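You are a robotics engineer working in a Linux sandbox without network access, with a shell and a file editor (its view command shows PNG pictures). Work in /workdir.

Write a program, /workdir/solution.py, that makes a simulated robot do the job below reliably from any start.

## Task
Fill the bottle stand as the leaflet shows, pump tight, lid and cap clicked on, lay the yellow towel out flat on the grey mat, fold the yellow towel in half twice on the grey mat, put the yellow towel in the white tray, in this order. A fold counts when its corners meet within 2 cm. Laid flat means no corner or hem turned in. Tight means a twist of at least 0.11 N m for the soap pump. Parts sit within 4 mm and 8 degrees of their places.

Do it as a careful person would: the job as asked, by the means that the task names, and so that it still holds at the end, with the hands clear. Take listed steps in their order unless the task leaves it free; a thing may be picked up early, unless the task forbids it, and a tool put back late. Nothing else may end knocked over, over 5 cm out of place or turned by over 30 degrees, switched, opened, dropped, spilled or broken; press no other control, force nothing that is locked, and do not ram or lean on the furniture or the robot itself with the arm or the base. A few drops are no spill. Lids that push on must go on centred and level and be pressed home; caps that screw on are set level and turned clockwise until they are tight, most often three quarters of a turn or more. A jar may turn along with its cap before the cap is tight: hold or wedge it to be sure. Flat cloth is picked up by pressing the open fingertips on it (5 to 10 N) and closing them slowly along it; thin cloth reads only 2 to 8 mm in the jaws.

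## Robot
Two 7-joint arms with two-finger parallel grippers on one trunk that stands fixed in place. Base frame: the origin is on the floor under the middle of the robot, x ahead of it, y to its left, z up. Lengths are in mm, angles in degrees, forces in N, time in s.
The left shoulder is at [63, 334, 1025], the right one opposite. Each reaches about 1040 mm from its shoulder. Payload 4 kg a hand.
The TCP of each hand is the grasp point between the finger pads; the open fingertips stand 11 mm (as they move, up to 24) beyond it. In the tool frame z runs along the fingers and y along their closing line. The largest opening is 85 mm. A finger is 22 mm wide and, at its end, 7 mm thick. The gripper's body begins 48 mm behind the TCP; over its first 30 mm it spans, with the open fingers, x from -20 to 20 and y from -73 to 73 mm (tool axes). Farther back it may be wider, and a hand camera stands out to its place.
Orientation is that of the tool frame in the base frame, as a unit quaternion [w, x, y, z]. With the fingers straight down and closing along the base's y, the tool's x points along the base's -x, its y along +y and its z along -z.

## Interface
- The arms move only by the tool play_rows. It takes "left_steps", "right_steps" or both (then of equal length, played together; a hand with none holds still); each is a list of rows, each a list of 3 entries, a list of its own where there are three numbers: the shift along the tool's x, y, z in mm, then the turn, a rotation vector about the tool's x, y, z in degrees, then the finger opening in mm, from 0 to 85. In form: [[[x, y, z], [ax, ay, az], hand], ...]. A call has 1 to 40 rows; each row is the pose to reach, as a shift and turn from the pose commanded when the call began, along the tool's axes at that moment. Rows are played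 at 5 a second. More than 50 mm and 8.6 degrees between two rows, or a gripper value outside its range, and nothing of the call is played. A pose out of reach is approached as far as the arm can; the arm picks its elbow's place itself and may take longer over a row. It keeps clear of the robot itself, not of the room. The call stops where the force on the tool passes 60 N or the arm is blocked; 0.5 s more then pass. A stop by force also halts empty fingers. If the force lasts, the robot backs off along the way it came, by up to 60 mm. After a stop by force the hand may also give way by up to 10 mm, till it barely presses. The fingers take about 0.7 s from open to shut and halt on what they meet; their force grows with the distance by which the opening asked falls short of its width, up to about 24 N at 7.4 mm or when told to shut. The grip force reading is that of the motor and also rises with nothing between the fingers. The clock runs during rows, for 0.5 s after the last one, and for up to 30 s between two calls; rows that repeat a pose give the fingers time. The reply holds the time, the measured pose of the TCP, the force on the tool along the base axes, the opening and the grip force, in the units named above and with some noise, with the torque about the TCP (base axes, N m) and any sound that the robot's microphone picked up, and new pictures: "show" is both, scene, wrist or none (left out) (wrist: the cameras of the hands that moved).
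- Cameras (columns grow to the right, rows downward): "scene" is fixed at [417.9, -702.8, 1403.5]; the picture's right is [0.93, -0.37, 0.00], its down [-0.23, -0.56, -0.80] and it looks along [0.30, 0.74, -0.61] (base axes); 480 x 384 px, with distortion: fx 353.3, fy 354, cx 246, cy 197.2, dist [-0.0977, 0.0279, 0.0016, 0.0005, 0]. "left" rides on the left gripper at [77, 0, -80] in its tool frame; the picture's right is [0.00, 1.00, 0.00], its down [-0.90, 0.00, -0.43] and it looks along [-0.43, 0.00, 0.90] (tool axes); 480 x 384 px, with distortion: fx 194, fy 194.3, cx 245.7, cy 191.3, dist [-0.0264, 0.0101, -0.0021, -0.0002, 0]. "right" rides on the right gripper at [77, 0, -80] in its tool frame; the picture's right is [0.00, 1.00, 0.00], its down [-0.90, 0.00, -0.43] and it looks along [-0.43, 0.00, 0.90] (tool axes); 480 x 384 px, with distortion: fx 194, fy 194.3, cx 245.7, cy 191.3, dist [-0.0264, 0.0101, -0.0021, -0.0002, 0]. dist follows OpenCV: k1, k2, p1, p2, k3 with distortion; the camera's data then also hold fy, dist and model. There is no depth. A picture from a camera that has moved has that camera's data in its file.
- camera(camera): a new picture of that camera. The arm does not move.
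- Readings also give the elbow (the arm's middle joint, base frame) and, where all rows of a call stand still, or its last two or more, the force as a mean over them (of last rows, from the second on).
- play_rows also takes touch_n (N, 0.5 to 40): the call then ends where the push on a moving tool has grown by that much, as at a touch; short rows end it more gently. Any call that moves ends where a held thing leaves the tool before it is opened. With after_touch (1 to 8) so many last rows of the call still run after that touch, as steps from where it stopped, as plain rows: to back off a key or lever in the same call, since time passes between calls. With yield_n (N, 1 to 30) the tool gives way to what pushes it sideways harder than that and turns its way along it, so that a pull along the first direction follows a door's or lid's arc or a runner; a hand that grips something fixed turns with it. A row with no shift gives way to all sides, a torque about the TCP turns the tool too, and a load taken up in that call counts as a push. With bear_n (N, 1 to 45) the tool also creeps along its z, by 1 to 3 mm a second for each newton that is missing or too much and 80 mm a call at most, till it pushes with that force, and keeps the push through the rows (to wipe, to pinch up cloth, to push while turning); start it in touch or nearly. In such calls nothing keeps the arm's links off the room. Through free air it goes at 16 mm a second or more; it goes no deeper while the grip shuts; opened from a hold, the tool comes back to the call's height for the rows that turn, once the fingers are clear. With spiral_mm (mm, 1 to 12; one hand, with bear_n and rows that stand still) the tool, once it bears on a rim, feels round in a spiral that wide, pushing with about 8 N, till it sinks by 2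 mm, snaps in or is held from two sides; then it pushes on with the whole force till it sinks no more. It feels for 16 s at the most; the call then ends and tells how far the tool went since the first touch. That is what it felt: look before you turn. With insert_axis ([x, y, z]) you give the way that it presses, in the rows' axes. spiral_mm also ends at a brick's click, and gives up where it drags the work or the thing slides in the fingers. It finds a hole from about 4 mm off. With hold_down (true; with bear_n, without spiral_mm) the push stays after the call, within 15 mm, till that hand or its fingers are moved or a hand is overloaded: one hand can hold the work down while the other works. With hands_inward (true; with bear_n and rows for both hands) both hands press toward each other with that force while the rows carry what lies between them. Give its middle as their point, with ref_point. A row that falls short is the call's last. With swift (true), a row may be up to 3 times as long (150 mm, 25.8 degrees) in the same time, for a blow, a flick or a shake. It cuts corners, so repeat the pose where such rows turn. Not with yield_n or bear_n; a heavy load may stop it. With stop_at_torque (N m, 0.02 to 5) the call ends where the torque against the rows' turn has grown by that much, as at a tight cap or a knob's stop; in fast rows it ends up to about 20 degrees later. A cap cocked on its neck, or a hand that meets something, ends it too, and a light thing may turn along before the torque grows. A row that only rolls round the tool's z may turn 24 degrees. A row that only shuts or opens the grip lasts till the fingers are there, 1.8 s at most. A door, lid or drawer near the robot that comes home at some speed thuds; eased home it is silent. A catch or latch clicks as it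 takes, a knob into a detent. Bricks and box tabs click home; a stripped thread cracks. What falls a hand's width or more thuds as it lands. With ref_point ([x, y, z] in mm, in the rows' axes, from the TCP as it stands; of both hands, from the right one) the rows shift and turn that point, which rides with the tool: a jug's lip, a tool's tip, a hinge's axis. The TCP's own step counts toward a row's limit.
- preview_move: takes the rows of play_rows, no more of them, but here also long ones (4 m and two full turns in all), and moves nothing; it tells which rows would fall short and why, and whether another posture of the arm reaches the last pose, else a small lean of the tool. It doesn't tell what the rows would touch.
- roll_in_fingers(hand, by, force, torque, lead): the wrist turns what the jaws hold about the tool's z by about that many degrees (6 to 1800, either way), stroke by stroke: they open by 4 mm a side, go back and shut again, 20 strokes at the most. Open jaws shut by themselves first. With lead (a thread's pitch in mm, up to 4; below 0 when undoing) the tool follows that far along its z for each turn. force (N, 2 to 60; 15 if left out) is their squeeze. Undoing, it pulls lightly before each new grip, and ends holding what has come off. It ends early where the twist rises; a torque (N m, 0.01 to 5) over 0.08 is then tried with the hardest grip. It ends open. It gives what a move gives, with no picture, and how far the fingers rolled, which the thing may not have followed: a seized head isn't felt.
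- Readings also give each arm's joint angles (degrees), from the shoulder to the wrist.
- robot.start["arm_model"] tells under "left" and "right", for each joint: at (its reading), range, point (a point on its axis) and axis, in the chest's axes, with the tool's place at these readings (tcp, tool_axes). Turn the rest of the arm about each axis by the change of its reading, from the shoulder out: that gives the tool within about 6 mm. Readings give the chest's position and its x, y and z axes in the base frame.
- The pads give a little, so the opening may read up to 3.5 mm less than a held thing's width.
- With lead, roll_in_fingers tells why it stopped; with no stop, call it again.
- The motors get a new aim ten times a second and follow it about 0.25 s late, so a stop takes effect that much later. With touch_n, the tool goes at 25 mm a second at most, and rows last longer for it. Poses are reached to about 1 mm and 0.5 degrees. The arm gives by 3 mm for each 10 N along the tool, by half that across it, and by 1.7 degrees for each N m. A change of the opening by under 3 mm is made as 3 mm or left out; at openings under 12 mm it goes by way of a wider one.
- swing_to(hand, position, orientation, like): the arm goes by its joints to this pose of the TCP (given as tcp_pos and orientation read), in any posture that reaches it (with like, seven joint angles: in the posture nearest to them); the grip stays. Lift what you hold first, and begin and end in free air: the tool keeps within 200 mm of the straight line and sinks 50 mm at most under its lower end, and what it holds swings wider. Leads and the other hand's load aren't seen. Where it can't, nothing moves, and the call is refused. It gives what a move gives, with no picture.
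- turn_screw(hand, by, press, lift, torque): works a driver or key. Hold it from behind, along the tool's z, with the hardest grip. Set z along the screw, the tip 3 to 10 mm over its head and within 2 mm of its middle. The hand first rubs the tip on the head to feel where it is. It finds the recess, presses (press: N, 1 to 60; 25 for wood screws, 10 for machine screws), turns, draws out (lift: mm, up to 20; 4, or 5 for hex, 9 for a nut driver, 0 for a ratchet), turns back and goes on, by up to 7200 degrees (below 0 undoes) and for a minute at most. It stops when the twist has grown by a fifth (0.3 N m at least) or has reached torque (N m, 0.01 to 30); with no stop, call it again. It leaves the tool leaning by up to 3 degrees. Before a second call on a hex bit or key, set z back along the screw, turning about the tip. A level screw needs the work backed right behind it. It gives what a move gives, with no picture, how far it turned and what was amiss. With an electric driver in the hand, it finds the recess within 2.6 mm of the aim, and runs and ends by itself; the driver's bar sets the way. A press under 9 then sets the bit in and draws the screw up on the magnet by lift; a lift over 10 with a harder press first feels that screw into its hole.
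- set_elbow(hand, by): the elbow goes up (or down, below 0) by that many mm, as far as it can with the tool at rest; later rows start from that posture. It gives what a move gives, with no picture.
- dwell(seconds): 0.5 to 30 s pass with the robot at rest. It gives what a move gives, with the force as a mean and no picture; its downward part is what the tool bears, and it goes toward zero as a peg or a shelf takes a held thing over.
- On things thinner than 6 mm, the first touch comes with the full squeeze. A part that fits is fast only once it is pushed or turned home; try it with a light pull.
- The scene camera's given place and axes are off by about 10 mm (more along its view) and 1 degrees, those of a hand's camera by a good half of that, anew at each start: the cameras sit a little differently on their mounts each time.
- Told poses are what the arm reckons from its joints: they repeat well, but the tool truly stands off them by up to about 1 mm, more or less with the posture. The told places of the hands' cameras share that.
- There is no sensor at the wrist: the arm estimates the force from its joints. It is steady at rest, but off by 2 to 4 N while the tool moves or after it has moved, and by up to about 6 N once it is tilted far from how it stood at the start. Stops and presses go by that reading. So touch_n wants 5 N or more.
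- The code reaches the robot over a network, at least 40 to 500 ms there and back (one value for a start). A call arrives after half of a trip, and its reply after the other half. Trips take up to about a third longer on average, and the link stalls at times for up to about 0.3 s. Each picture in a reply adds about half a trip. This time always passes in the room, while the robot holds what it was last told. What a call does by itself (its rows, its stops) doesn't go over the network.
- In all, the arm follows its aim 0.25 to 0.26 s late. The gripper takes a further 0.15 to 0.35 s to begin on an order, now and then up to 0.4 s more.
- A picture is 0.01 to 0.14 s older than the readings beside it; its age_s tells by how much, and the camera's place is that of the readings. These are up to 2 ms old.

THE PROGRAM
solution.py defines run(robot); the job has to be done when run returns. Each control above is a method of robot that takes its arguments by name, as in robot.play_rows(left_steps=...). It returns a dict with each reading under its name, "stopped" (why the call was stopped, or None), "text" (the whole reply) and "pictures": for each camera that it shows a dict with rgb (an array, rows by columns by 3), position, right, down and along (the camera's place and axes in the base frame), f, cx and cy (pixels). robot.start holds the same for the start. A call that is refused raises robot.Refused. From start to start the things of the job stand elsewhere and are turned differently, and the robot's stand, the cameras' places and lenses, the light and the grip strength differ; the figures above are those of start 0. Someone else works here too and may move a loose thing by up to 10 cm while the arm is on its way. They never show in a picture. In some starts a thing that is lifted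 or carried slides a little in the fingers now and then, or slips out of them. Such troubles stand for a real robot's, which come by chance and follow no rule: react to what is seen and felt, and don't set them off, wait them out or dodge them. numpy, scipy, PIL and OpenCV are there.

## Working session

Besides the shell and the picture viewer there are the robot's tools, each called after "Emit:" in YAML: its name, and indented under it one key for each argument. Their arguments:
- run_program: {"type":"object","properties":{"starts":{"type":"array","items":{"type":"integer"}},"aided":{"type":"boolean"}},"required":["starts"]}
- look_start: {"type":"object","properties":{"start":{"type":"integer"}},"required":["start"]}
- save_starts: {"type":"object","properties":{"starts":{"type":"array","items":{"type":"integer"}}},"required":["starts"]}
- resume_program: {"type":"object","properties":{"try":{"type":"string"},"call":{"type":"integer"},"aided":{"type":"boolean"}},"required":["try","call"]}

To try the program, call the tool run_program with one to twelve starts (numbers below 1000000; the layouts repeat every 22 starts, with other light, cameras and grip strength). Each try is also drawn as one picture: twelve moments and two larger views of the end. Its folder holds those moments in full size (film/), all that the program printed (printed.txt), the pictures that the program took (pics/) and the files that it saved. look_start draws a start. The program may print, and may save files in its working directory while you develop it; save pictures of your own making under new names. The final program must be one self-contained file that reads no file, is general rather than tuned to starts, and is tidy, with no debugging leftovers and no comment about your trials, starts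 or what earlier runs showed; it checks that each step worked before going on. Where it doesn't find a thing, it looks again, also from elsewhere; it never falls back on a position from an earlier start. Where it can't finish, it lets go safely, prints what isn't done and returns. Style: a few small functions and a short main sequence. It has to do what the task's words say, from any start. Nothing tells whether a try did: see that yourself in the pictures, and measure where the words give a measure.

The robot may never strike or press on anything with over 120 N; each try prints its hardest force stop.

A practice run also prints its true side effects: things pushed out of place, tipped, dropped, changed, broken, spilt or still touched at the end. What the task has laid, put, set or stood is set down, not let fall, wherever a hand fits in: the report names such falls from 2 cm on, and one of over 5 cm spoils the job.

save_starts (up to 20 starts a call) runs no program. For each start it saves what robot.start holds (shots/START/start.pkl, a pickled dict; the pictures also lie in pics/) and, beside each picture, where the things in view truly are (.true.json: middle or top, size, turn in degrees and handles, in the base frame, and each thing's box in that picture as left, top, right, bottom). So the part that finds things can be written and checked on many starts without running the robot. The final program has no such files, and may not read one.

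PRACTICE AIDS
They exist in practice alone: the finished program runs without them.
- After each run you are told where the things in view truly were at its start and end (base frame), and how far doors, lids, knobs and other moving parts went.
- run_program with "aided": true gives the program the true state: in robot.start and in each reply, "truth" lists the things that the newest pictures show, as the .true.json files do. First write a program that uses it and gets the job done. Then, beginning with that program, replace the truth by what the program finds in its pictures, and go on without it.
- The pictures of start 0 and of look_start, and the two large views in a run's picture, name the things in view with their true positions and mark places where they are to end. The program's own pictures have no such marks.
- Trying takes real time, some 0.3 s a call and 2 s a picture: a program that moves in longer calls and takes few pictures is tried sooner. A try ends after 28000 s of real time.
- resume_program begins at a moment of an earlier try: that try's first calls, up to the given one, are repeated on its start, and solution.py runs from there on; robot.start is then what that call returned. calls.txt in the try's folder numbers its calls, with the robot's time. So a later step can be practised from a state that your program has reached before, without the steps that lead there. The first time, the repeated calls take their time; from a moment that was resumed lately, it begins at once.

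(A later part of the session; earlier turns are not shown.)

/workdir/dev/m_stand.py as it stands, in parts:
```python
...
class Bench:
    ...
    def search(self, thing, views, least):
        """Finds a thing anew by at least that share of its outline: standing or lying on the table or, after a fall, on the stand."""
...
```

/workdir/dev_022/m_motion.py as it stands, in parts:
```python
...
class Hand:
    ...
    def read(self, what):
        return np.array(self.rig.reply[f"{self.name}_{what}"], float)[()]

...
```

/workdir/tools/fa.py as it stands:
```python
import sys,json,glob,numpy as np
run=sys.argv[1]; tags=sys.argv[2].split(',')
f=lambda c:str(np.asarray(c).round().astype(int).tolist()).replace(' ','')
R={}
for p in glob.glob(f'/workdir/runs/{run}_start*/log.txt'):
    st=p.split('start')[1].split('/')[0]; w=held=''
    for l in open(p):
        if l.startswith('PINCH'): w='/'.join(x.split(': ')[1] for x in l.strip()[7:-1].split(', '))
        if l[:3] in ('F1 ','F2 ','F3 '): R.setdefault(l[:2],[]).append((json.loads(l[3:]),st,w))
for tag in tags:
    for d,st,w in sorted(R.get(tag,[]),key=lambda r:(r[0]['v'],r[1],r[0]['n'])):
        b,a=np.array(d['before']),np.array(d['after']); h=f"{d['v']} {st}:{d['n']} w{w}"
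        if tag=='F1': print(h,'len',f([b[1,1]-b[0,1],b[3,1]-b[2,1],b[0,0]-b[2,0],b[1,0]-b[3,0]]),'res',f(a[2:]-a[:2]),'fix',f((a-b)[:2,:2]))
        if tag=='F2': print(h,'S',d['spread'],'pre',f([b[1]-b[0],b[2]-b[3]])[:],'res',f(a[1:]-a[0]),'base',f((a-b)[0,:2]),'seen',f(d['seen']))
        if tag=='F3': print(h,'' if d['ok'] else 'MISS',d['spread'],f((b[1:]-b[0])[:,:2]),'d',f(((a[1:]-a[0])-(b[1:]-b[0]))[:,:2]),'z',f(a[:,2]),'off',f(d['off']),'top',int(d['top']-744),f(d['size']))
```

```bash
cd /workdir && for s in 0 8 3 14 16 5 21 2 7 13 18 10; do echo "== $s"; grep -E "^(TRIAL|PLAN|TROUBLE|SEEN|F1|F2|F3|TIME|Trace|REFUSED)" runs/025_start$s/log.txt | cut -c1-60 | awk '{ if ($1=="SEEN") printf "[%s %s %s] ", $2,substr($3,1,1),$4; else if ($1=="PLAN") printf "%s ", $2; else if ($1=="TRIAL") printf "\nT%s@%d ", $2,$3; else if ($1=="TROUBLE") printf "<%s> ", $0; else printf "%s ", $1 }'; echo; done
```

```text
== 0

T1@73 [38 0 0.40] drag [50 0 0.91] lay [67 0 0.90] lay [84 0 0.96] lay [101 0 0.95] lay [118 1 1.03] lay [135 0 1.01] fold [160 0 0.52] F1 fold <TROUBLE the fingers missed a layer of the towel> [178 0 0.50] fold <TROUBLE the fingers missed a layer of the towel> [196 0 0.50] fold <TROUBLE the fingers missed a layer of the towel> [214 0 0.51] 
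T2@459 [218 0 0.52] lay [235 0 1.01] lay [252 1 1.02] fold [277 0 0.52] F1 fold <TROUBLE the fingers missed a layer of the towel> [295 0 0.51] fold [314 0 0.27] F2 tray <TROUBLE a move stopped: stopped in row 4 (left hand): the he> [342 0 0.27] F3 
T3@721 unfold [352 0 0.27] unfold [362 0 0.27] unfold [372 0 0.27] TIME 
== 8

T1@76 [38 0 0.37] drag [50 0 0.78] lay [67 0 1.02] fold [92 0 0.51] F1 fold [109 0 0.26] F2 tray [129 0 0.18] F3 tray [150 0 0.24] F3 tray <TROUBLE the fingers missed a layer of the towel> [165 0 0.24] F3 tray [183 0 0.20] F3 
T2@406 unfold [201 0 0.48] [205 0 0.50] lay [222 0 0.89] lay [236 0 0.89] lay [253 0 0.98] lay <TROUBLE the towel has slipped out of the fingers> [270 0 0.57] drag [282 0 0.45] drag [294 0 0.57] lay [311 0 0.70] lay [328 0 1.00] TIME 
== 3

T1@70 [38 0 0.41] drag [50 0 0.98] fold [76 0 0.50] F1 fold <TROUBLE the fingers missed a layer of the towel> [92 0 0.49] fold <TROUBLE the fingers missed a layer of the towel> [108 0 0.50] fold <TROUBLE the fingers missed a layer of the towel> [124 0 0.49] 
T2@220 [128 0 0.51] lay <TROUBLE a move stopped: stopped in row 18 (right hand): the > [145 0 0.97] fold [170 0 0.48] F1 fold <TROUBLE the fingers missed a layer of the towel> [188 0 0.48] fold <TROUBLE the fingers missed a layer of the towel> [206 0 0.48] fold [225 0 0.26] F2 
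T3@413 unfold [238 0 0.48] [242 0 0.49] lay [259 0 0.45] lay [276 0 0.43] lay [293 0 0.46] lay [310 0 0.42] lay [327 0 0.52] lay [344 0 0.54] lay [361 0 0.89] lay [378 1 1.02] TIME 
== 14

T1@75 [38 0 0.37] drag [50 0 0.78] lay <TROUBLE a move stopped: stopped in row 19 (left hand): the a> [71 0 0.26] drag [82 0 0.37] drag [94 0 0.34] drag [106 0 0.35] drag [118 0 0.40] drag [130 0 0.36] lay [147 0 0.83] lay REFUSED REFUSED REFUSED REFUSED <TROUBLE the arm finds no way> [163 0 0.83] lay REFUSED REFUSED REFUSED REFUSED <TROUBLE the arm finds no way> [179 0 0.83] lay REFUSED REFUSED REFUSED REFUSED <TROUBLE the arm finds no way> [195 0 0.83] lay REFUSED REFUSED REFUSED REFUSED <TROUBLE the arm finds no way> [211 0 0.83] lay REFUSED REFUSED REFUSED REFUSED <TROUBLE the arm finds no way> [227 0 0.83] lay REFUSED REFUSED REFUSED REFUSED <TROUBLE the arm finds no way> [243 0 0.83] lay REFUSED REFUSED REFUSED REFUSED <TROUBLE the arm finds no way> [259 0 0.83] lay REFUSED REFUSED REFUSED REFUSED <TROUBLE the arm finds no way> [274 0 0.83] lay REFUSED REFUSED REFUSED REFUSED <TROUBLE the arm finds no way> [290 0 0.83] lay REFUSED REFUSED REFUSED REFUSED <TROUBLE the arm finds no way> [306 0 0.83] lay REFUSED REFUSED REFUSED REFUSED <TROUBLE the arm finds no way> [322 0 0.83] lay REFUSED REFUSED REFUSED REFUSED <TROUBLE the arm finds no way> [338 0 0.83] lay REFUSED REFUSED REFUSED REFUSED <TROUBLE the arm finds no way> [354 0 0.83] TIME 
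== 16

T1@73 [38 0 0.37] drag [50 0 0.87] lay [67 1 1.02] fold [92 0 0.51] F1 fold [111 0 0.26] F2 tray [131 0 0.18] F3 
T2@276 unfold [149 0 0.27] [153 0 0.28] lay [170 0 0.74] lay [187 0 1.02] lay [204 1 1.03] fold [229 0 0.52] F1 fold <TROUBLE the fingers missed a layer of the towel> [245 0 0.51] fold <TROUBLE the fingers missed a layer of the towel> [261 0 0.51] fold <TROUBLE the fingers missed a layer of the towel> [277 0 0.51] 
T3@577 [281 0 0.52] lay [298 0 1.02] fold [323 0 0.50] F1 fold <TROUBLE the fingers missed a layer of the towel> [341 0 0.49] fold <TROUBLE the fingers missed a layer of the towel> [359 0 0.49] fold <TROUBLE the fingers missed a layer of the towel> [377 0 0.49] 
T4@777 [381 0 0.50] TIME 
== 5

T1@78 [38 0 0.41] drag [49 0 0.80] lay [66 1 1.02] fold [91 0 0.51] F1 fold [108 0 0.26] F2 tray <TROUBLE a move stopped: stopped in row 4 (left hand): the ar> <TROUBLE a move stopped: stopped in row 2 (left hand): the ar> 
T2@270 unfold <TROUBLE a move stopped: stopped in row 1 (left hand): the ar> 
T3@280 unfold REFUSED <TROUBLE a move stopped: stopped in row 3 (left hand): the ar> 
T4@294 unfold [157 0 0.23] unfold [169 0 0.22] unfold [181 0 0.22] [185 0 0.21] drag <TROUBLE a move stopped: stopped in row 4 (right hand): the h> 
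T5@420 [197 0 0.25] drag <TROUBLE a move stopped: stopped in row 4 (right hand): the h> 
T6@451 [209 0 0.26] drag [221 0 0.28] drag [233 0 0.50] lay [249 0 0.55] lay [266 0 0.87] lay [283 0 0.88] lay <TROUBLE a move stopped: stopped in row 15 (left hand): the h> [301 0 1.01] fold [326 0 0.50] F1 fold [343 0 0.28] F2 TIME 
== 21

T1@50 [24 0 0.38] drag [35 0 0.97] fold [63 0 0.51] F1 fold <TROUBLE the fingers missed a layer of the towel> [79 0 0.50] fold <TROUBLE the fingers missed a layer of the towel> [95 0 0.50] fold <TROUBLE the fingers missed a layer of the towel> [111 0 0.50] 
T2@217 [115 0 0.52] lay [132 0 0.46] lay [149 0 1.01] lay [166 0 1.00] lay [183 0 1.01] lay [200 0 1.01] lay [217 0 1.01] lay [234 1 1.02] lay [251 0 1.01] lay [268 0 1.02] lay [285 0 1.02] lay [302 0 1.01] lay [319 1 1.03] TIME 
== 2

T1@70 [38 0 0.36] drag [50 0 0.65] lay [67 0 0.67] lay [84 0 0.97] lay [101 0 0.98] lay [118 0 0.98] lay [135 0 0.98] lay [152 0 0.98] lay [169 0 0.98] lay [186 0 0.98] lay [203 0 0.98] lay [220 0 0.98] lay [237 0 0.98] lay [254 0 0.98] lay [271 0 0.98] lay [288 0 0.98] lay <TROUBLE a move stopped: stopped in row 10 (right hand): the > [307 0 0.51] drag [319 0 0.69] drag [331 0 0.74] TIME 
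== 7

T1@83 [38 0 0.38] drag [48 0 0.37] drag [60 0 0.74] lay [77 0 1.00] lay [94 0 1.01] fold [119 0 0.51] F1 fold <TROUBLE the fingers missed a layer of the towel> [135 0 0.50] fold <TROUBLE the fingers missed a layer of the towel> [151 0 0.50] fold <TROUBLE the fingers missed a layer of the towel> [167 0 0.51] 
T2@379 [171 0 0.52] lay [188 0 1.02] fold [212 0 0.50] F1 fold <TROUBLE the fingers missed a layer of the towel> [230 0 0.50] fold <TROUBLE the fingers missed a layer of the towel> [248 0 0.50] fold [267 0 0.27] F2 tray <TROUBLE a move stopped: stopped in row 4 (left hand): the he> [284 0 0.26] F3 tray [302 0 0.22] F3 tray [323 0 0.25] F3 
T3@729 unfold [335 0 0.26] unfold [347 0 0.26] TIME 
== 13

T1@76 [38 0 0.37] drag [50 0 0.99] fold [74 0 0.50] F1 fold <TROUBLE the fingers missed a layer of the towel> [92 0 0.49] fold <TROUBLE the fingers missed a layer of the towel> [110 0 0.49] fold [129 0 0.28] F2 tray [149 0 0.18] F3 tray [170 0 0.21] F3 
T2@348 unfold [182 0 0.35] [186 0 0.36] lay [203 0 0.38] lay [220 0 0.83] lay [237 0 0.86] lay [254 1 1.02] fold [278 0 0.49] F1 fold <TROUBLE the fingers missed a layer of the towel> [296 0 0.49] fold [315 0 0.28] F2 tray [335 0 0.23] F3 tray [356 0 0.26] F3 
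T3@768 unfold [368 0 0.44] TIME 
== 18

T1@49 [24 0 0.43] drag [35 0 0.98] fold [60 0 0.50] F1 fold <TROUBLE the fingers missed a layer of the towel> [76 0 0.49] fold [95 0 0.26] F2 tray [115 0 0.20] F3 tray <TROUBLE a move stopped: stopped in row 4 (right hand): the h> [140 0 0.25] F3 tray [164 0 0.25] F3 tray [182 0 0.21] F3 
T2@419 unfold [197 0 0.24] [201 0 0.23] drag [213 0 0.25] drag <TROUBLE a move stopped: stopped in row 4 (right hand): the h> 
T3@515 [225 0 0.24] drag [237 0 0.31] drag [249 0 0.28] drag <TROUBLE a move stopped: stopped in row 4 (right hand): the h> 
T4@619 [261 0 0.23] drag [273 0 0.33] drag [285 0 0.79] lay [299 0 0.78] lay REFUSED REFUSED REFUSED REFUSED <TROUBLE the arm finds no way> [315 0 0.77] lay <TROUBLE a move stopped: stopped in row 17 (left hand): the h> [331 0 0.53] TIME 
== 10

T1@73 [38 0 0.37] drag [50 0 0.99] fold [75 0 0.50] F1 fold [92 0 0.28] F2 tray [112 0 0.23] F3 tray [133 0 0.25] F3 tray [151 0 0.20] F3 tray [172 0 0.22] F3 
T2@358 unfold [184 0 0.31] [188 0 0.31] drag [202 0 0.31] drag [214 0 0.38] drag [226 0 0.55] lay [243 0 0.98] lay [259 0 1.01] fold [284 0 0.51] F1 fold <TROUBLE the fingers missed a layer of the towel> [300 0 0.50] fold [317 0 0.27] F2 tray [337 0 0.22] F3 tray [358 0 0.24] F3 <TROUBLE the towel has moved> [364 0 0.24] F3 TIME 
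```

```bash
cd /workdir && ls runs | sed 's/_start.*//' | uniq -c | tail -8; for r in 023 024; do echo "#### $r"; python3 tools/fa.py $r F1,F2 2>&1 | cut -c1-150; done; cat dev/x13.py dev/x12.py
```

```text
      6 018
      3 019
     12 020
     12 021
     12 022
      1 023
      1 024
     12 025
#### 023
#### 024

V1 = dict(A=dict(open1=24, mode1='retreat', k1=4), B=dict(open1=44, mode1='up', k1=0))
V2 = dict(A=dict(end2=22, open2=30, mode2='retreat', lean2=9, along2=50, k2=-8, keep=0), B=dict(end2=24, open2=44, mode2='up', lean2=12, along2=35, k2=-10, keep=1))
LIFTS = dict(a=(20, 20, 45, 85), b=(32, 32, 45, 85), c=(42, 42, 45, 70), d=(20, 20, 135, 85), e=(36, 36, 135, 85), f=(45, 25, 0, 70), g=(25, 45, 90, 70))
TOWELS = (0, 8, 3, 14, 16, 5, 21, 2, 7, 13)
def choose(r, trial):
    k = TOWELS.index(START) + trial
    return {**V1['AB'[k % 2]], **V2['AB'[k // 2 % 2]], 'v1': 'AB'[k % 2], 'v2': 'AB'[k // 2 % 2]}
def next_lift(move):
    k = TOWELS.index(START); name = 'adbecfg'[(k + move * (1 + k % 3)) % 7]; mode = ('spread', 'up')[(k // 7 + move) % 2]
    return name + mode[0], dict(zip(('px', 'py', 'phi', 'open3'), LIFTS[name]), mode3=mode)

def job(robot, rig):
    mat, B = begin(robot, rig)
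    if START not in TOWELS: return bottles(robot, rig, B, [B.soap])
    towel_trials(robot, rig, Laundry(rig, mat, [B.stand]), choose, 400)

V1 = dict(A=dict(end1=16, open1=24, mode1='retreat'), B=dict(end1=16, open1=44, mode1='up'), C=dict(end1=3, open1=50, mode1='pinned'), D=dict(end1=26, open1=30, mode1='retreat'))
V2 = dict(A=dict(end2=20, open2=28, mode2='retreat', lean2=7, along2=70), B=dict(end2=28, open2=44, mode2='up', lean2=11, along2=50),
          C=dict(end2=8, open2=54, mode2='pinned', lean2=11, along2=50), D=dict(end2=26, open2=34, mode2='retreat', lean2=9, along2=45))
BASE = dict(lift='spine', high=1, d3=38, lean3=0, force3=8, least3=5, mode3='up', drag3=15)
LIFTS = {k: {**BASE, **v} for k, v in dict(hang={}, wipe=dict(drag3=50), drag=dict(high=0), deep=dict(d3=50, lean3=8, drag3=50), pin=dict(mode3='pinned', high=0, d3=30),
                                           edge=dict(lift='edge', d3=38, least3=6), corner=dict(lift='corner')).items()}
ONCE = (0, 8, 3, 18)
MOVES = {14: 'hang wipe deep edge', 16: 'wipe hang drag edge', 5: 'drag deep pin corner', 21: 'pin wipe hang edge', 2: 'deep hang wipe edge', 7: 'drag wipe edge hang'}
def choose(r, trial):
    k = (ONCE + tuple(MOVES)).index(START) + trial
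    return {**V1['ABCD'[k % 4]], **V2['ABCD'[(k + k // 4) % 4]], 'v1': 'ABCD'[k % 4], 'v2': 'ABCD'[(k + k // 4) % 4], 'twice': 0 if START in ONCE else 3, 'moves': MOVES.get(START, '').split()}

def job(robot, rig):
    mat, B = begin(robot, rig)
    if START in (28, 34): return bottles(robot, rig, B)
    towel_trials(robot, rig, Laundry(rig, mat, [B.stand]), choose, 560)
```

```bash
cd /workdir && for r in 021 022; do echo "#### $r"; python3 tools/fa.py $r F1,F2,F3 2>&1 | cut -c1-130 | sed 's/ seen.*//'; done
```

```text
#### 021
A 18:55 w4.0/6.0 len [290,286,314,301] res [[11,14,13],[1,12,12]] fix [[-3,-3],[6,-1]]
A 21:55 w2.3/5.1 len [288,291,309,307] res [[6,19,12],[-12,14,8]] fix [[0,-2],[-1,1]]
A 3:119 w5.6/3.8 len [310,317,284,295] res [[4,9,20],[1,1,18]] fix [[1,0],[1,1]]
A 5:223 w4.3/4.3 len [306,318,293,292] res [[13,15,14],[2,-2,15]] fix [[-1,-3],[5,2]]
B 0:70 w4.3/4.7 len [310,297,289,290] res [[8,17,14],[1,8,13]] fix [[1,1],[1,1]]
B 14:88 w4.1/4.4 len [293,289,307,312] res [[9,11,10],[4,2,9]] fix [[1,-1],[8,-1]]
B 2:152 w4.0/4.4 len [308,318,290,291] res [[19,19,12],[9,2,15]] fix [[1,0],[0,4]]
C 0:239 w4.7/4.3 len [285,297,315,307] res [[11,30,19],[-7,0,15]] fix [[2,-7],[11,1]]
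C 16:88 w3.8/3.8 len [314,313,291,290] res [[11,17,17],[-2,5,11]] fix [[2,6],[2,0]]
C 7:70 w4.1/4.3 len [312,307,290,287] res [[-1,12,14],[-3,7,10]] fix [[9,3],[11,0]]
C 8:88 w4.3/4.3 len [296,289,306,310] res [[2,15,9],[-1,4,11]] fix [[10,2],[11,-1]]
D 16:259 w2.8/6.6 len [304,318,289,294] res [[13,7,10],[7,1,6]] fix [[0,0],[-6,6]]
D 3:70 w3.8/5.9 len [311,301,290,292] res [[9,16,13],[2,10,12]] fix [[0,0],[0,0]]
D 5:87 w4.3/4.9 len [318,313,292,288] res [[26,13,10],[11,1,14]] fix [[-2,0],[1,0]]
D 7:251 w4.1/3.2 len [303,311,290,280] res [[9,5,3],[24,-8,11]] fix [[-1,0],[10,15]]
D 8:201 w3.2/3.2 len [310,315,291,280] res [[0,29,21],[-17,2,9]] fix [[-5,-5],[13,-2]]
A 5:102 w7.6 S 31 pre [[0,11,14],[12,27,10]] res [[0,13,8],[5,5,13],[-3,-18,23]] base [-1,1]
A 5:266 w8.8 S 15 pre [[-2,3,15],[8,13,4]] res [[-1,6,10],[-10,9,18],[-15,1,21]] base [0,0]
C 14:103 w6.8 S 22 pre [[3,4,9],[12,9,10]] res [[3,3,6],[-9,0,12],[-14,-11,18]] base [-13,3]
C 16:292 w7.3 S 26 pre [[0,6,6],[7,11,4]] res [[2,6,6],[-4,2,18],[-22,-4,26]] base [16,-4]
D 16:105 w6.3 S 22 pre [[5,0,11],[15,12,17]] res [[5,2,6],[0,-3,12],[0,-21,19]] base [2,0]
D 2:169 w7.7 S 27 pre [[1,10,15],[18,19,12]] res [[2,13,7],[4,8,13],[1,-15,19]] base [0,-1]
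D 2:294 w6.4 S 263 pre [[19,6,-2],[4,4,6]] res [[15,2,0],[6,24,16],[-249,15,14]] base [13,0]
D 21:86 w6.2 S 26 pre [[14,-10,8],[17,10,6]] res [[14,-11,5],[-5,6,12],[-10,1,31]] base [4,-1]
D 7:119 w6.7 S 15 pre [[7,-3,10],[17,-1,6]] res [[7,0,6],[13,-7,16],[-1,-1,19]] base [2,-1]
Traceback (most recent call last):
  File "/workdir/tools/fa.py", line 15, in <module>
    if tag=='F3': print(h,'' if d['ok'] else 'MISS',d['spread'],f((b[1:]-b[0])[:,:2]),'d',f(((a[1:]-a[0])-(b[1:]-b[0]))[:,:2]),'z'
                                ~^^^^^^
KeyError: 'ok'
#### 022
A 13:74 w4.3/5.9 len [310,310,285,292] res [[11,16,10],[-2,8,14]] fix [[2,0],[2,-1]]
A 14:92 w5.4/4.4 len [295,289,309,306] res [[1,8,9],[1,1,12]] fix [[0,-1],[5,-1]]
A 2:108 w5.9/4.4 len [305,315,291,292] res [[13,12,12],[-2,-1,16]] fix [[-3,-4],[4,0]]
A 5:91 w4.3/4.3 len [317,311,291,286] res [[3,6,14],[0,0,13]] fix [[0,1],[4,-1]]
A 8:92 w4.8/5.2 len [294,289,307,310] res [[4,9,10],[2,2,13]] fix [[0,-1],[8,0]]
B 0:75 w4.3/4.7 len [309,300,290,290] res [[-7,11,18],[-5,10,14]] fix [[0,0],[1,0]]
B 16:92 w4.5/5.9 len [313,308,292,293] res [[5,10,14],[-4,5,14]] fix [[-6,-1],[3,1]]
B 3:75 w3.8/3.8 len [313,303,290,290] res [[-8,10,19],[-5,5,14]] fix [[2,3],[0,1]]
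B 7:119 w6.4/4.3 len [317,305,292,284] res [[1,9,13],[7,1,12]] fix [[-4,-2],[4,-3]]
A 0:126 w8.6 S 21 pre [[10,-4,14],[0,-7,9]] res [[11,-1,9],[14,-8,21],[-4,4,27]] base [3,0]
A 14:109 w6.1 S 15 pre [[1,0,12],[8,1,9]] res [[2,1,6],[12,-10,13],[0,-9,18]] base [-6,2]
A 16:127 w6.3 S 18 pre [[5,-4,14],[10,9,7]] res [[5,-3,11],[14,-13,11],[-3,-12,23]] base [-5,3]
A 2:127 w10.8 S 21 pre [[-1,-2,16],[13,14,12]] res [[0,2,7],[4,5,18],[-12,-9,21]] base [4,-1]
A 7:136 w8.1 S 15 pre [[1,7,12],[9,1,13]] res [[2,9,6],[8,6,13],[-7,8,18]] base [4,-2]
B 13:91 w6.5 S 10 pre [[8,-1,14],[15,12,10]] res [[9,1,7],[3,9,15],[-1,0,25]] base [0,-1]
B 3:108 w6.6 S 18 pre [[5,-4,14],[7,-2,13]] res [[6,-2,10],[7,-9,22],[-9,0,28]] base [1,-1]
B 5:124 w6.8 S 27 pre [[0,0,13],[0,1,7]] res [[1,4,6],[0,4,19],[-25,11,20]] base [2,-1]
B 8:109 w6.0 S 13 pre [[2,2,13],[8,4,10]] res [[3,2,7],[5,-4,14],[-8,-6,20]] base [-2,2]
as 0:141 w10.8  [21, 55] [[10,-2],[13,-9],[-4,3]] d [[16,-38],[27,-30],[32,-28]] z [3,9,13,23] off [-5,1] top 38 [177,155,161,150]
as 14:148 w15.6 MISS [24, 24] [[8,3],[16,-4],[-1,13]] d [[0,0],[0,0],[0,0]] z [3,15,19,30] off [8,-2] top 51 [155,150,123,161]
as 14:232 w15.6 MISS [24, 24] [[8,3],[16,-4],[-1,13]] d [[0,0],[0,0],[0,0]] z [3,15,19,30] off [8,-2] top 51 [155,150,125,162]
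au 14:190 w15.6 MISS [24, 24] [[8,3],[16,-4],[-1,13]] d [[0,0],[0,0],[0,0]] z [3,15,19,30] off [8,-2] top 51 [155,150,125,162]
au 2:142 w8.4  [21, 63] [[0,2],[4,5],[-12,-9]] d [[54,-23],[58,-20],[62,-10]] z [4,4,13,16] off [-11,22] top 40 [171,146,175,163]
au 5:172 w16.0 MISS [47, 47] [[1,7],[1,11],[-28,38]] d [[0,0],[0,0],[-1,0]] z [3,8,13,4] off [-8,-6] top 46 [147,140,171,169]
au 8:169 w9.2  [25, 113] [[-12,16],[-7,17],[-19,17]] d [[9,0],[117,-5],[121,3]] z [2,4,10,7] off [-22,-36] top 52 [206,223,164,196
bs 14:160 w15.6 MISS [24, 24] [[8,3],[16,-4],[-1,13]] d [[0,0],[0,0],[0,0]] z [3,15,19,30] off [8,-2] top 51 [154,150,125,162]
bs 3:123 w11.5  [18, 209] [[6,-3],[7,-10],[-9,0]] d [[4,-1],[196,-44],[195,-35]] z [3,13,9,15] off [-15,-43] top 34 [259,209,187,1
bs 5:192 w16.0 MISS [47, 47] [[1,7],[1,11],[-28,38]] d [[0,0],[0,0],[0,0]] z [3,8,13,4] off [-8,-6] top 46 [149,143,169,167]
bu 13:106 w13.5  [10, 31] [[9,1],[3,8],[-1,0]] d [[-2,11],[16,15],[22,23]] z [3,15,14,24] off [-2,25] top 51 [135,143,159,164]
bu 14:202 w15.6 MISS [24, 24] [[8,3],[16,-4],[-1,13]] d [[0,0],[0,0],[0,0]] z [3,15,19,30] off [8,-2] top 51 [154,149,124,162]
cs 14:172 w15.6 MISS [24, 24] [[8,3],[16,-4],[-1,13]] d [[0,0],[0,0],[0,0]] z [3,15,19,30] off [8,-2] top 51 [155,150,123,161]
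cs 16:142 w13.3  [18, 14] [[5,-2],[14,-12],[-3,-12]] d [[-3,3],[-4,1],[4,8]] z [5,16,16,22] off [-11,8] top 30 [162,151,152,145]
cs 5:164 w16.0  [33, 47] [[1,6],[3,10],[-24,24]] d [[0,1],[-2,1],[-4,14]] z [3,8,13,4] off [-8,-6] top 46 [155,143,164,166]
cu 14:130 w15.6 MISS [24, 24] [[8,3],[16,-4],[-1,13]] d [[0,0],[0,0],[0,0]] z [3,15,19,30] off [8,-2] top 51 [154,149,124,161]
cu 14:214 w15.6 MISS [24, 24] [[8,3],[16,-4],[-1,13]] d [[0,0],[0,0],[0,0]] z [3,15,19,30] off [8,-2] top 51 [155,149,124,161]
ds 14:196 w15.6 MISS [24, 24] [[8,3],[16,-4],[-1,13]] d [[0,0],[0,0],[0,0]] z [3,15,19,30] off [8,-2] top 51 [155,150,124,161]
ds 16:172 w12.9  [45, 67] [[11,44],[24,32],[13,37]] d [[34,-15],[39,-8],[38,-12]] z [3,6,24,35] off [4,11] top 50 [140,138,138,160
ds 8:124 w7.1  [13, 11] [[3,3],[6,-3],[-7,-6]] d [[-2,3],[0,12],[4,16]] z [3,8,23,30] off [2,11] top 55 [146,130,142,164]
du 14:154 w15.6 MISS [24, 24] [[8,3],[16,-4],[-1,13]] d [[0,0],[0,0],[0,0]] z [3,15,19,30] off [8,-2] top 51 [154,150,123,160]
du 5:147 w16.4 MISS [33, 33] [[2,6],[5,9],[-18,28]] d [[-1,0],[-2,1],[-6,-4]] z [3,9,14,13] off [-3,13] top 47 [145,142,158,154]
du 7:151 w7.5  [15, 116] [[2,9],[8,6],[-7,8]] d [[113,-29],[106,-13],[117,-6]] z [3,6,11,14] off [-16,5] top 43 [229,159,197,169]
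es 13:121 w25.7  [31, 58] [[7,12],[19,23],[21,23]] d [[1,12],[28,11],[25,7]] z [17,26,36,45] off [2,4] top 58 [122,155,159,162]
es 14:124 w15.6  [15, 24] [[2,1],[13,-9],[1,-9]] d [[6,2],[3,5],[-2,22]] z [3,15,19,30] off [8,-2] top 51 [151,150,129,159]
es 14:208 w15.6 MISS [24, 24] [[8,3],[16,-4],[-1,13]] d [[0,0],[0,0],[0,0]] z [3,15,19,30] off [8,-2] top 51 [155,150,124,162]
es 5:178 w16.0 MISS [47, 47] [[1,7],[1,11],[-29,38]] d [[0,0],[0,0],[1,0]] z [3,8,13,4] off [-8,-6] top 46 [149,144,169,166]
eu 14:166 w15.6 MISS [24, 24] [[8,3],[16,-4],[-1,13]] d [[0,0],[0,0],[0,0]] z [3,15,19,30] off [8,-2] top 51 [155,150,124,162]
eu 8:139 w18.1  [11, 21] [[1,6],[6,9],[-3,10]] d [[-3,13],[-5,10],[-4,10]] z [10,15,27,33] off [6,4] top 65 [137,118,152,160]
fs 14:136 w15.6 MISS [24, 24] [[8,3],[16,-4],[-1,13]] d [[0,0],[0,0],[0,0]] z [3,15,19,30] off [8,-2] top 51 [155,151,124,161]
fs 14:220 w15.6 MISS [24, 24] [[8,3],[16,-4],[-1,13]] d [[0,0],[0,0],[0,0]] z [3,15,19,30] off [8,-2] top 51 [155,150,125,161]
fs 5:141 w16.4  [27, 33] [[1,4],[0,4],[-25,12]] d [[1,2],[5,5],[7,16]] z [3,9,14,13] off [-3,13] top 47 [159,150,156,157]
fs 8:154 w20.0  [21, 25] [[-2,19],[1,19],[-7,20]] d [[-10,-3],[-8,-2],[-12,-3]] z [3,3,12,14] off [1,2] top 55 [138,145,161,152]
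fu 14:178 w15.6 MISS [24, 24] [[8,3],[16,-4],[-1,13]] d [[0,0],[0,0],[0,0]] z [3,15,19,30] off [8,-2] top 51 [155,150,124,161]
gs 14:184 w15.6 MISS [24, 24] [[8,3],[16,-4],[-1,13]] d [[0,0],[0,0],[0,0]] z [3,15,19,30] off [8,-2] top 51 [156,150,123,161]
gu 14:142 w15.6 MISS [24, 24] [[8,3],[16,-4],[-1,13]] d [[0,0],[0,0],[0,0]] z [3,15,19,30] off [8,-2] top 51 [155,151,123,160]
gu 14:226 w15.6 MISS [24, 24] [[8,3],[16,-4],[-1,13]] d [[0,0],[0,0],[0,0]] z [3,15,19,30] off [8,-2] top 51 [155,150,125,162]
gu 16:157 w17.8  [14, 45] [[2,1],[10,-11],[1,-4]] d [[9,43],[14,43],[12,41]] z [5,6,15,21] off [11,6] top 43 [158,135,147,156]
gu 5:184 w16.0 MISS [47, 47] [[1,7],[1,11],[-28,38]] d [[0,0],[0,0],[0,0]] z [3,8,13,4] off [-8,-6] top 46 [148,142,170,168]
```

```bash
cd /workdir && python3 - <<'E'
import glob,re,json
for p in sorted(glob.glob('runs/025_start*/log.txt')):
    st=p.split('start')[1].split('/')[0]; v=None; out=[]
    L=open(p).read().split('\n')
    for i,l in enumerate(L):
        if l.startswith('TRIAL'): v=re.search(r"'v2': '(\w)'",l).group(1)
        if l.startswith('PLAN fold') and l.count("('")==1:
            w=next(x for x in L[i:] if x.startswith('PINCH'))
            out.append(v+' '+l[10:].split(' ',1)[1].replace(' ','')[:40]+' '+w.split(': ')[1][:-1])
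    print(st,' | '.join(out))
E
grep -h "stopped" runs/025_start*/log.txt | grep TROUBLE | sort | uniq -c | cut -c1-260
```

```text
0 B 88.01[('right',-3,15,33)] 3.2 | B 88.03[('right',-3,15,33)] 4.0 | B 86.56[('left',-11,31,27)] 3.6 | C 90.05[('left',-9,35,31)] 4.0 | C 90.29[('left',-8,35,31)] 8.3
10 A 94.13[('left',179,33,32)] 5.9 | B 84.44[('left',-13,31,27)] 5.3 | B 84.5[('left',-13,31,27)] 5.9
13 B 93.84[('left',-5,35,31)] 3.5 | B 93.91[('left',175,35,31)] 4.1 | B 93.98[('left',175,35,31)] 7.3 | C 85.77[('right',175,15,35)] 4.9 | C 86.89[('right',-4,15,35)] 6.5
14 
16 C 86.15[('left',-12,35,31)] 5.9 | A 87.46[('left',-7,29,28)] 4.9 | A 87.49[('left',-7,29,28)] 5.2 | A 88.36[('left',-7,33,32)] 4.5 | B 87.56[('left',-11,35,31)] 2.4 | B 87.25[('left',-11,35,31)] 3.8 | B 88.04[('left',-11,35,31)] 2.4
18 C 135.39[('right',-135,14,0)] 5.2 | C 134.94[('right',-135,14,0)] 6.8
2 
21 B 133.75[('right',-136,14,0)] 2.7 | B 133.69[('right',-136,14,0)] 2.7 | B 133.89[('right',-136,14,0)] 2.7
3 A 93.77[('left',179,29,28)] 3.8 | A 94.24[('left',179,29,28)] 3.8 | A 93.11[('left',-2,29,28)] 5.6 | B 89.11[('left',-9,35,31)] 2.4 | B 89.12[('left',-9,35,31)] 3.1 | B 87.2[('left',-10,31,27)] 6.3
5 A 90.14[('right',0,10,16)] 11.5 | C 84.69[('right',-5,14,18)] 8.8
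7 A 85.16[('left',-9,26,24)] 4.1 | A 85.43[('left',-9,26,24)] 4.1 | A 84.97[('left',-9,26,24)] 4.3 | B 92.38[('right',-3,24,44)] 3.5 | B 91.77[('right',-2,21,44)] 4.1 | B 91.7[('right',-2,21,44)] 6.1
8 C 84.06[('left',-15,35,31)] 6.4
      1 TROUBLE a move stopped: stopped in row 1 (left hand): the arm was blocked (hand on the other arm); the commanded pose is now the measured one
      1 TROUBLE a move stopped: stopped in row 10 (right hand): the held thing left the tool; the commanded pose is now the measured one
      1 TROUBLE a move stopped: stopped in row 15 (left hand): the held thing left the tool; the commanded pose is now the measured one
      1 TROUBLE a move stopped: stopped in row 17 (left hand): the held thing left the tool; the commanded pose is now the measured one
      1 TROUBLE a move stopped: stopped in row 18 (right hand): the held thing left the tool; the commanded pose is now the measured one
      1 TROUBLE a move stopped: stopped in row 19 (left hand): the arm was blocked; the commanded pose is now the measured one
      1 TROUBLE a move stopped: stopped in row 2 (left hand): the arm was blocked (hand on the other arm); the commanded pose is now the measured one
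      1 TROUBLE a move stopped: stopped in row 3 (left hand): the arm was blocked (hand on the other arm); the commanded pose is now the measured one
      1 TROUBLE a move stopped: stopped in row 4 (left hand): the arm was blocked (hand on the other arm); the commanded pose is now the measured one
      2 TROUBLE a move stopped: stopped in row 4 (left hand): the held thing left the tool; the commanded pose is now the measured one
      5 TROUBLE a move stopped: stopped in row 4 (right hand): the held thing left the tool; the commanded pose is now the measured one
```

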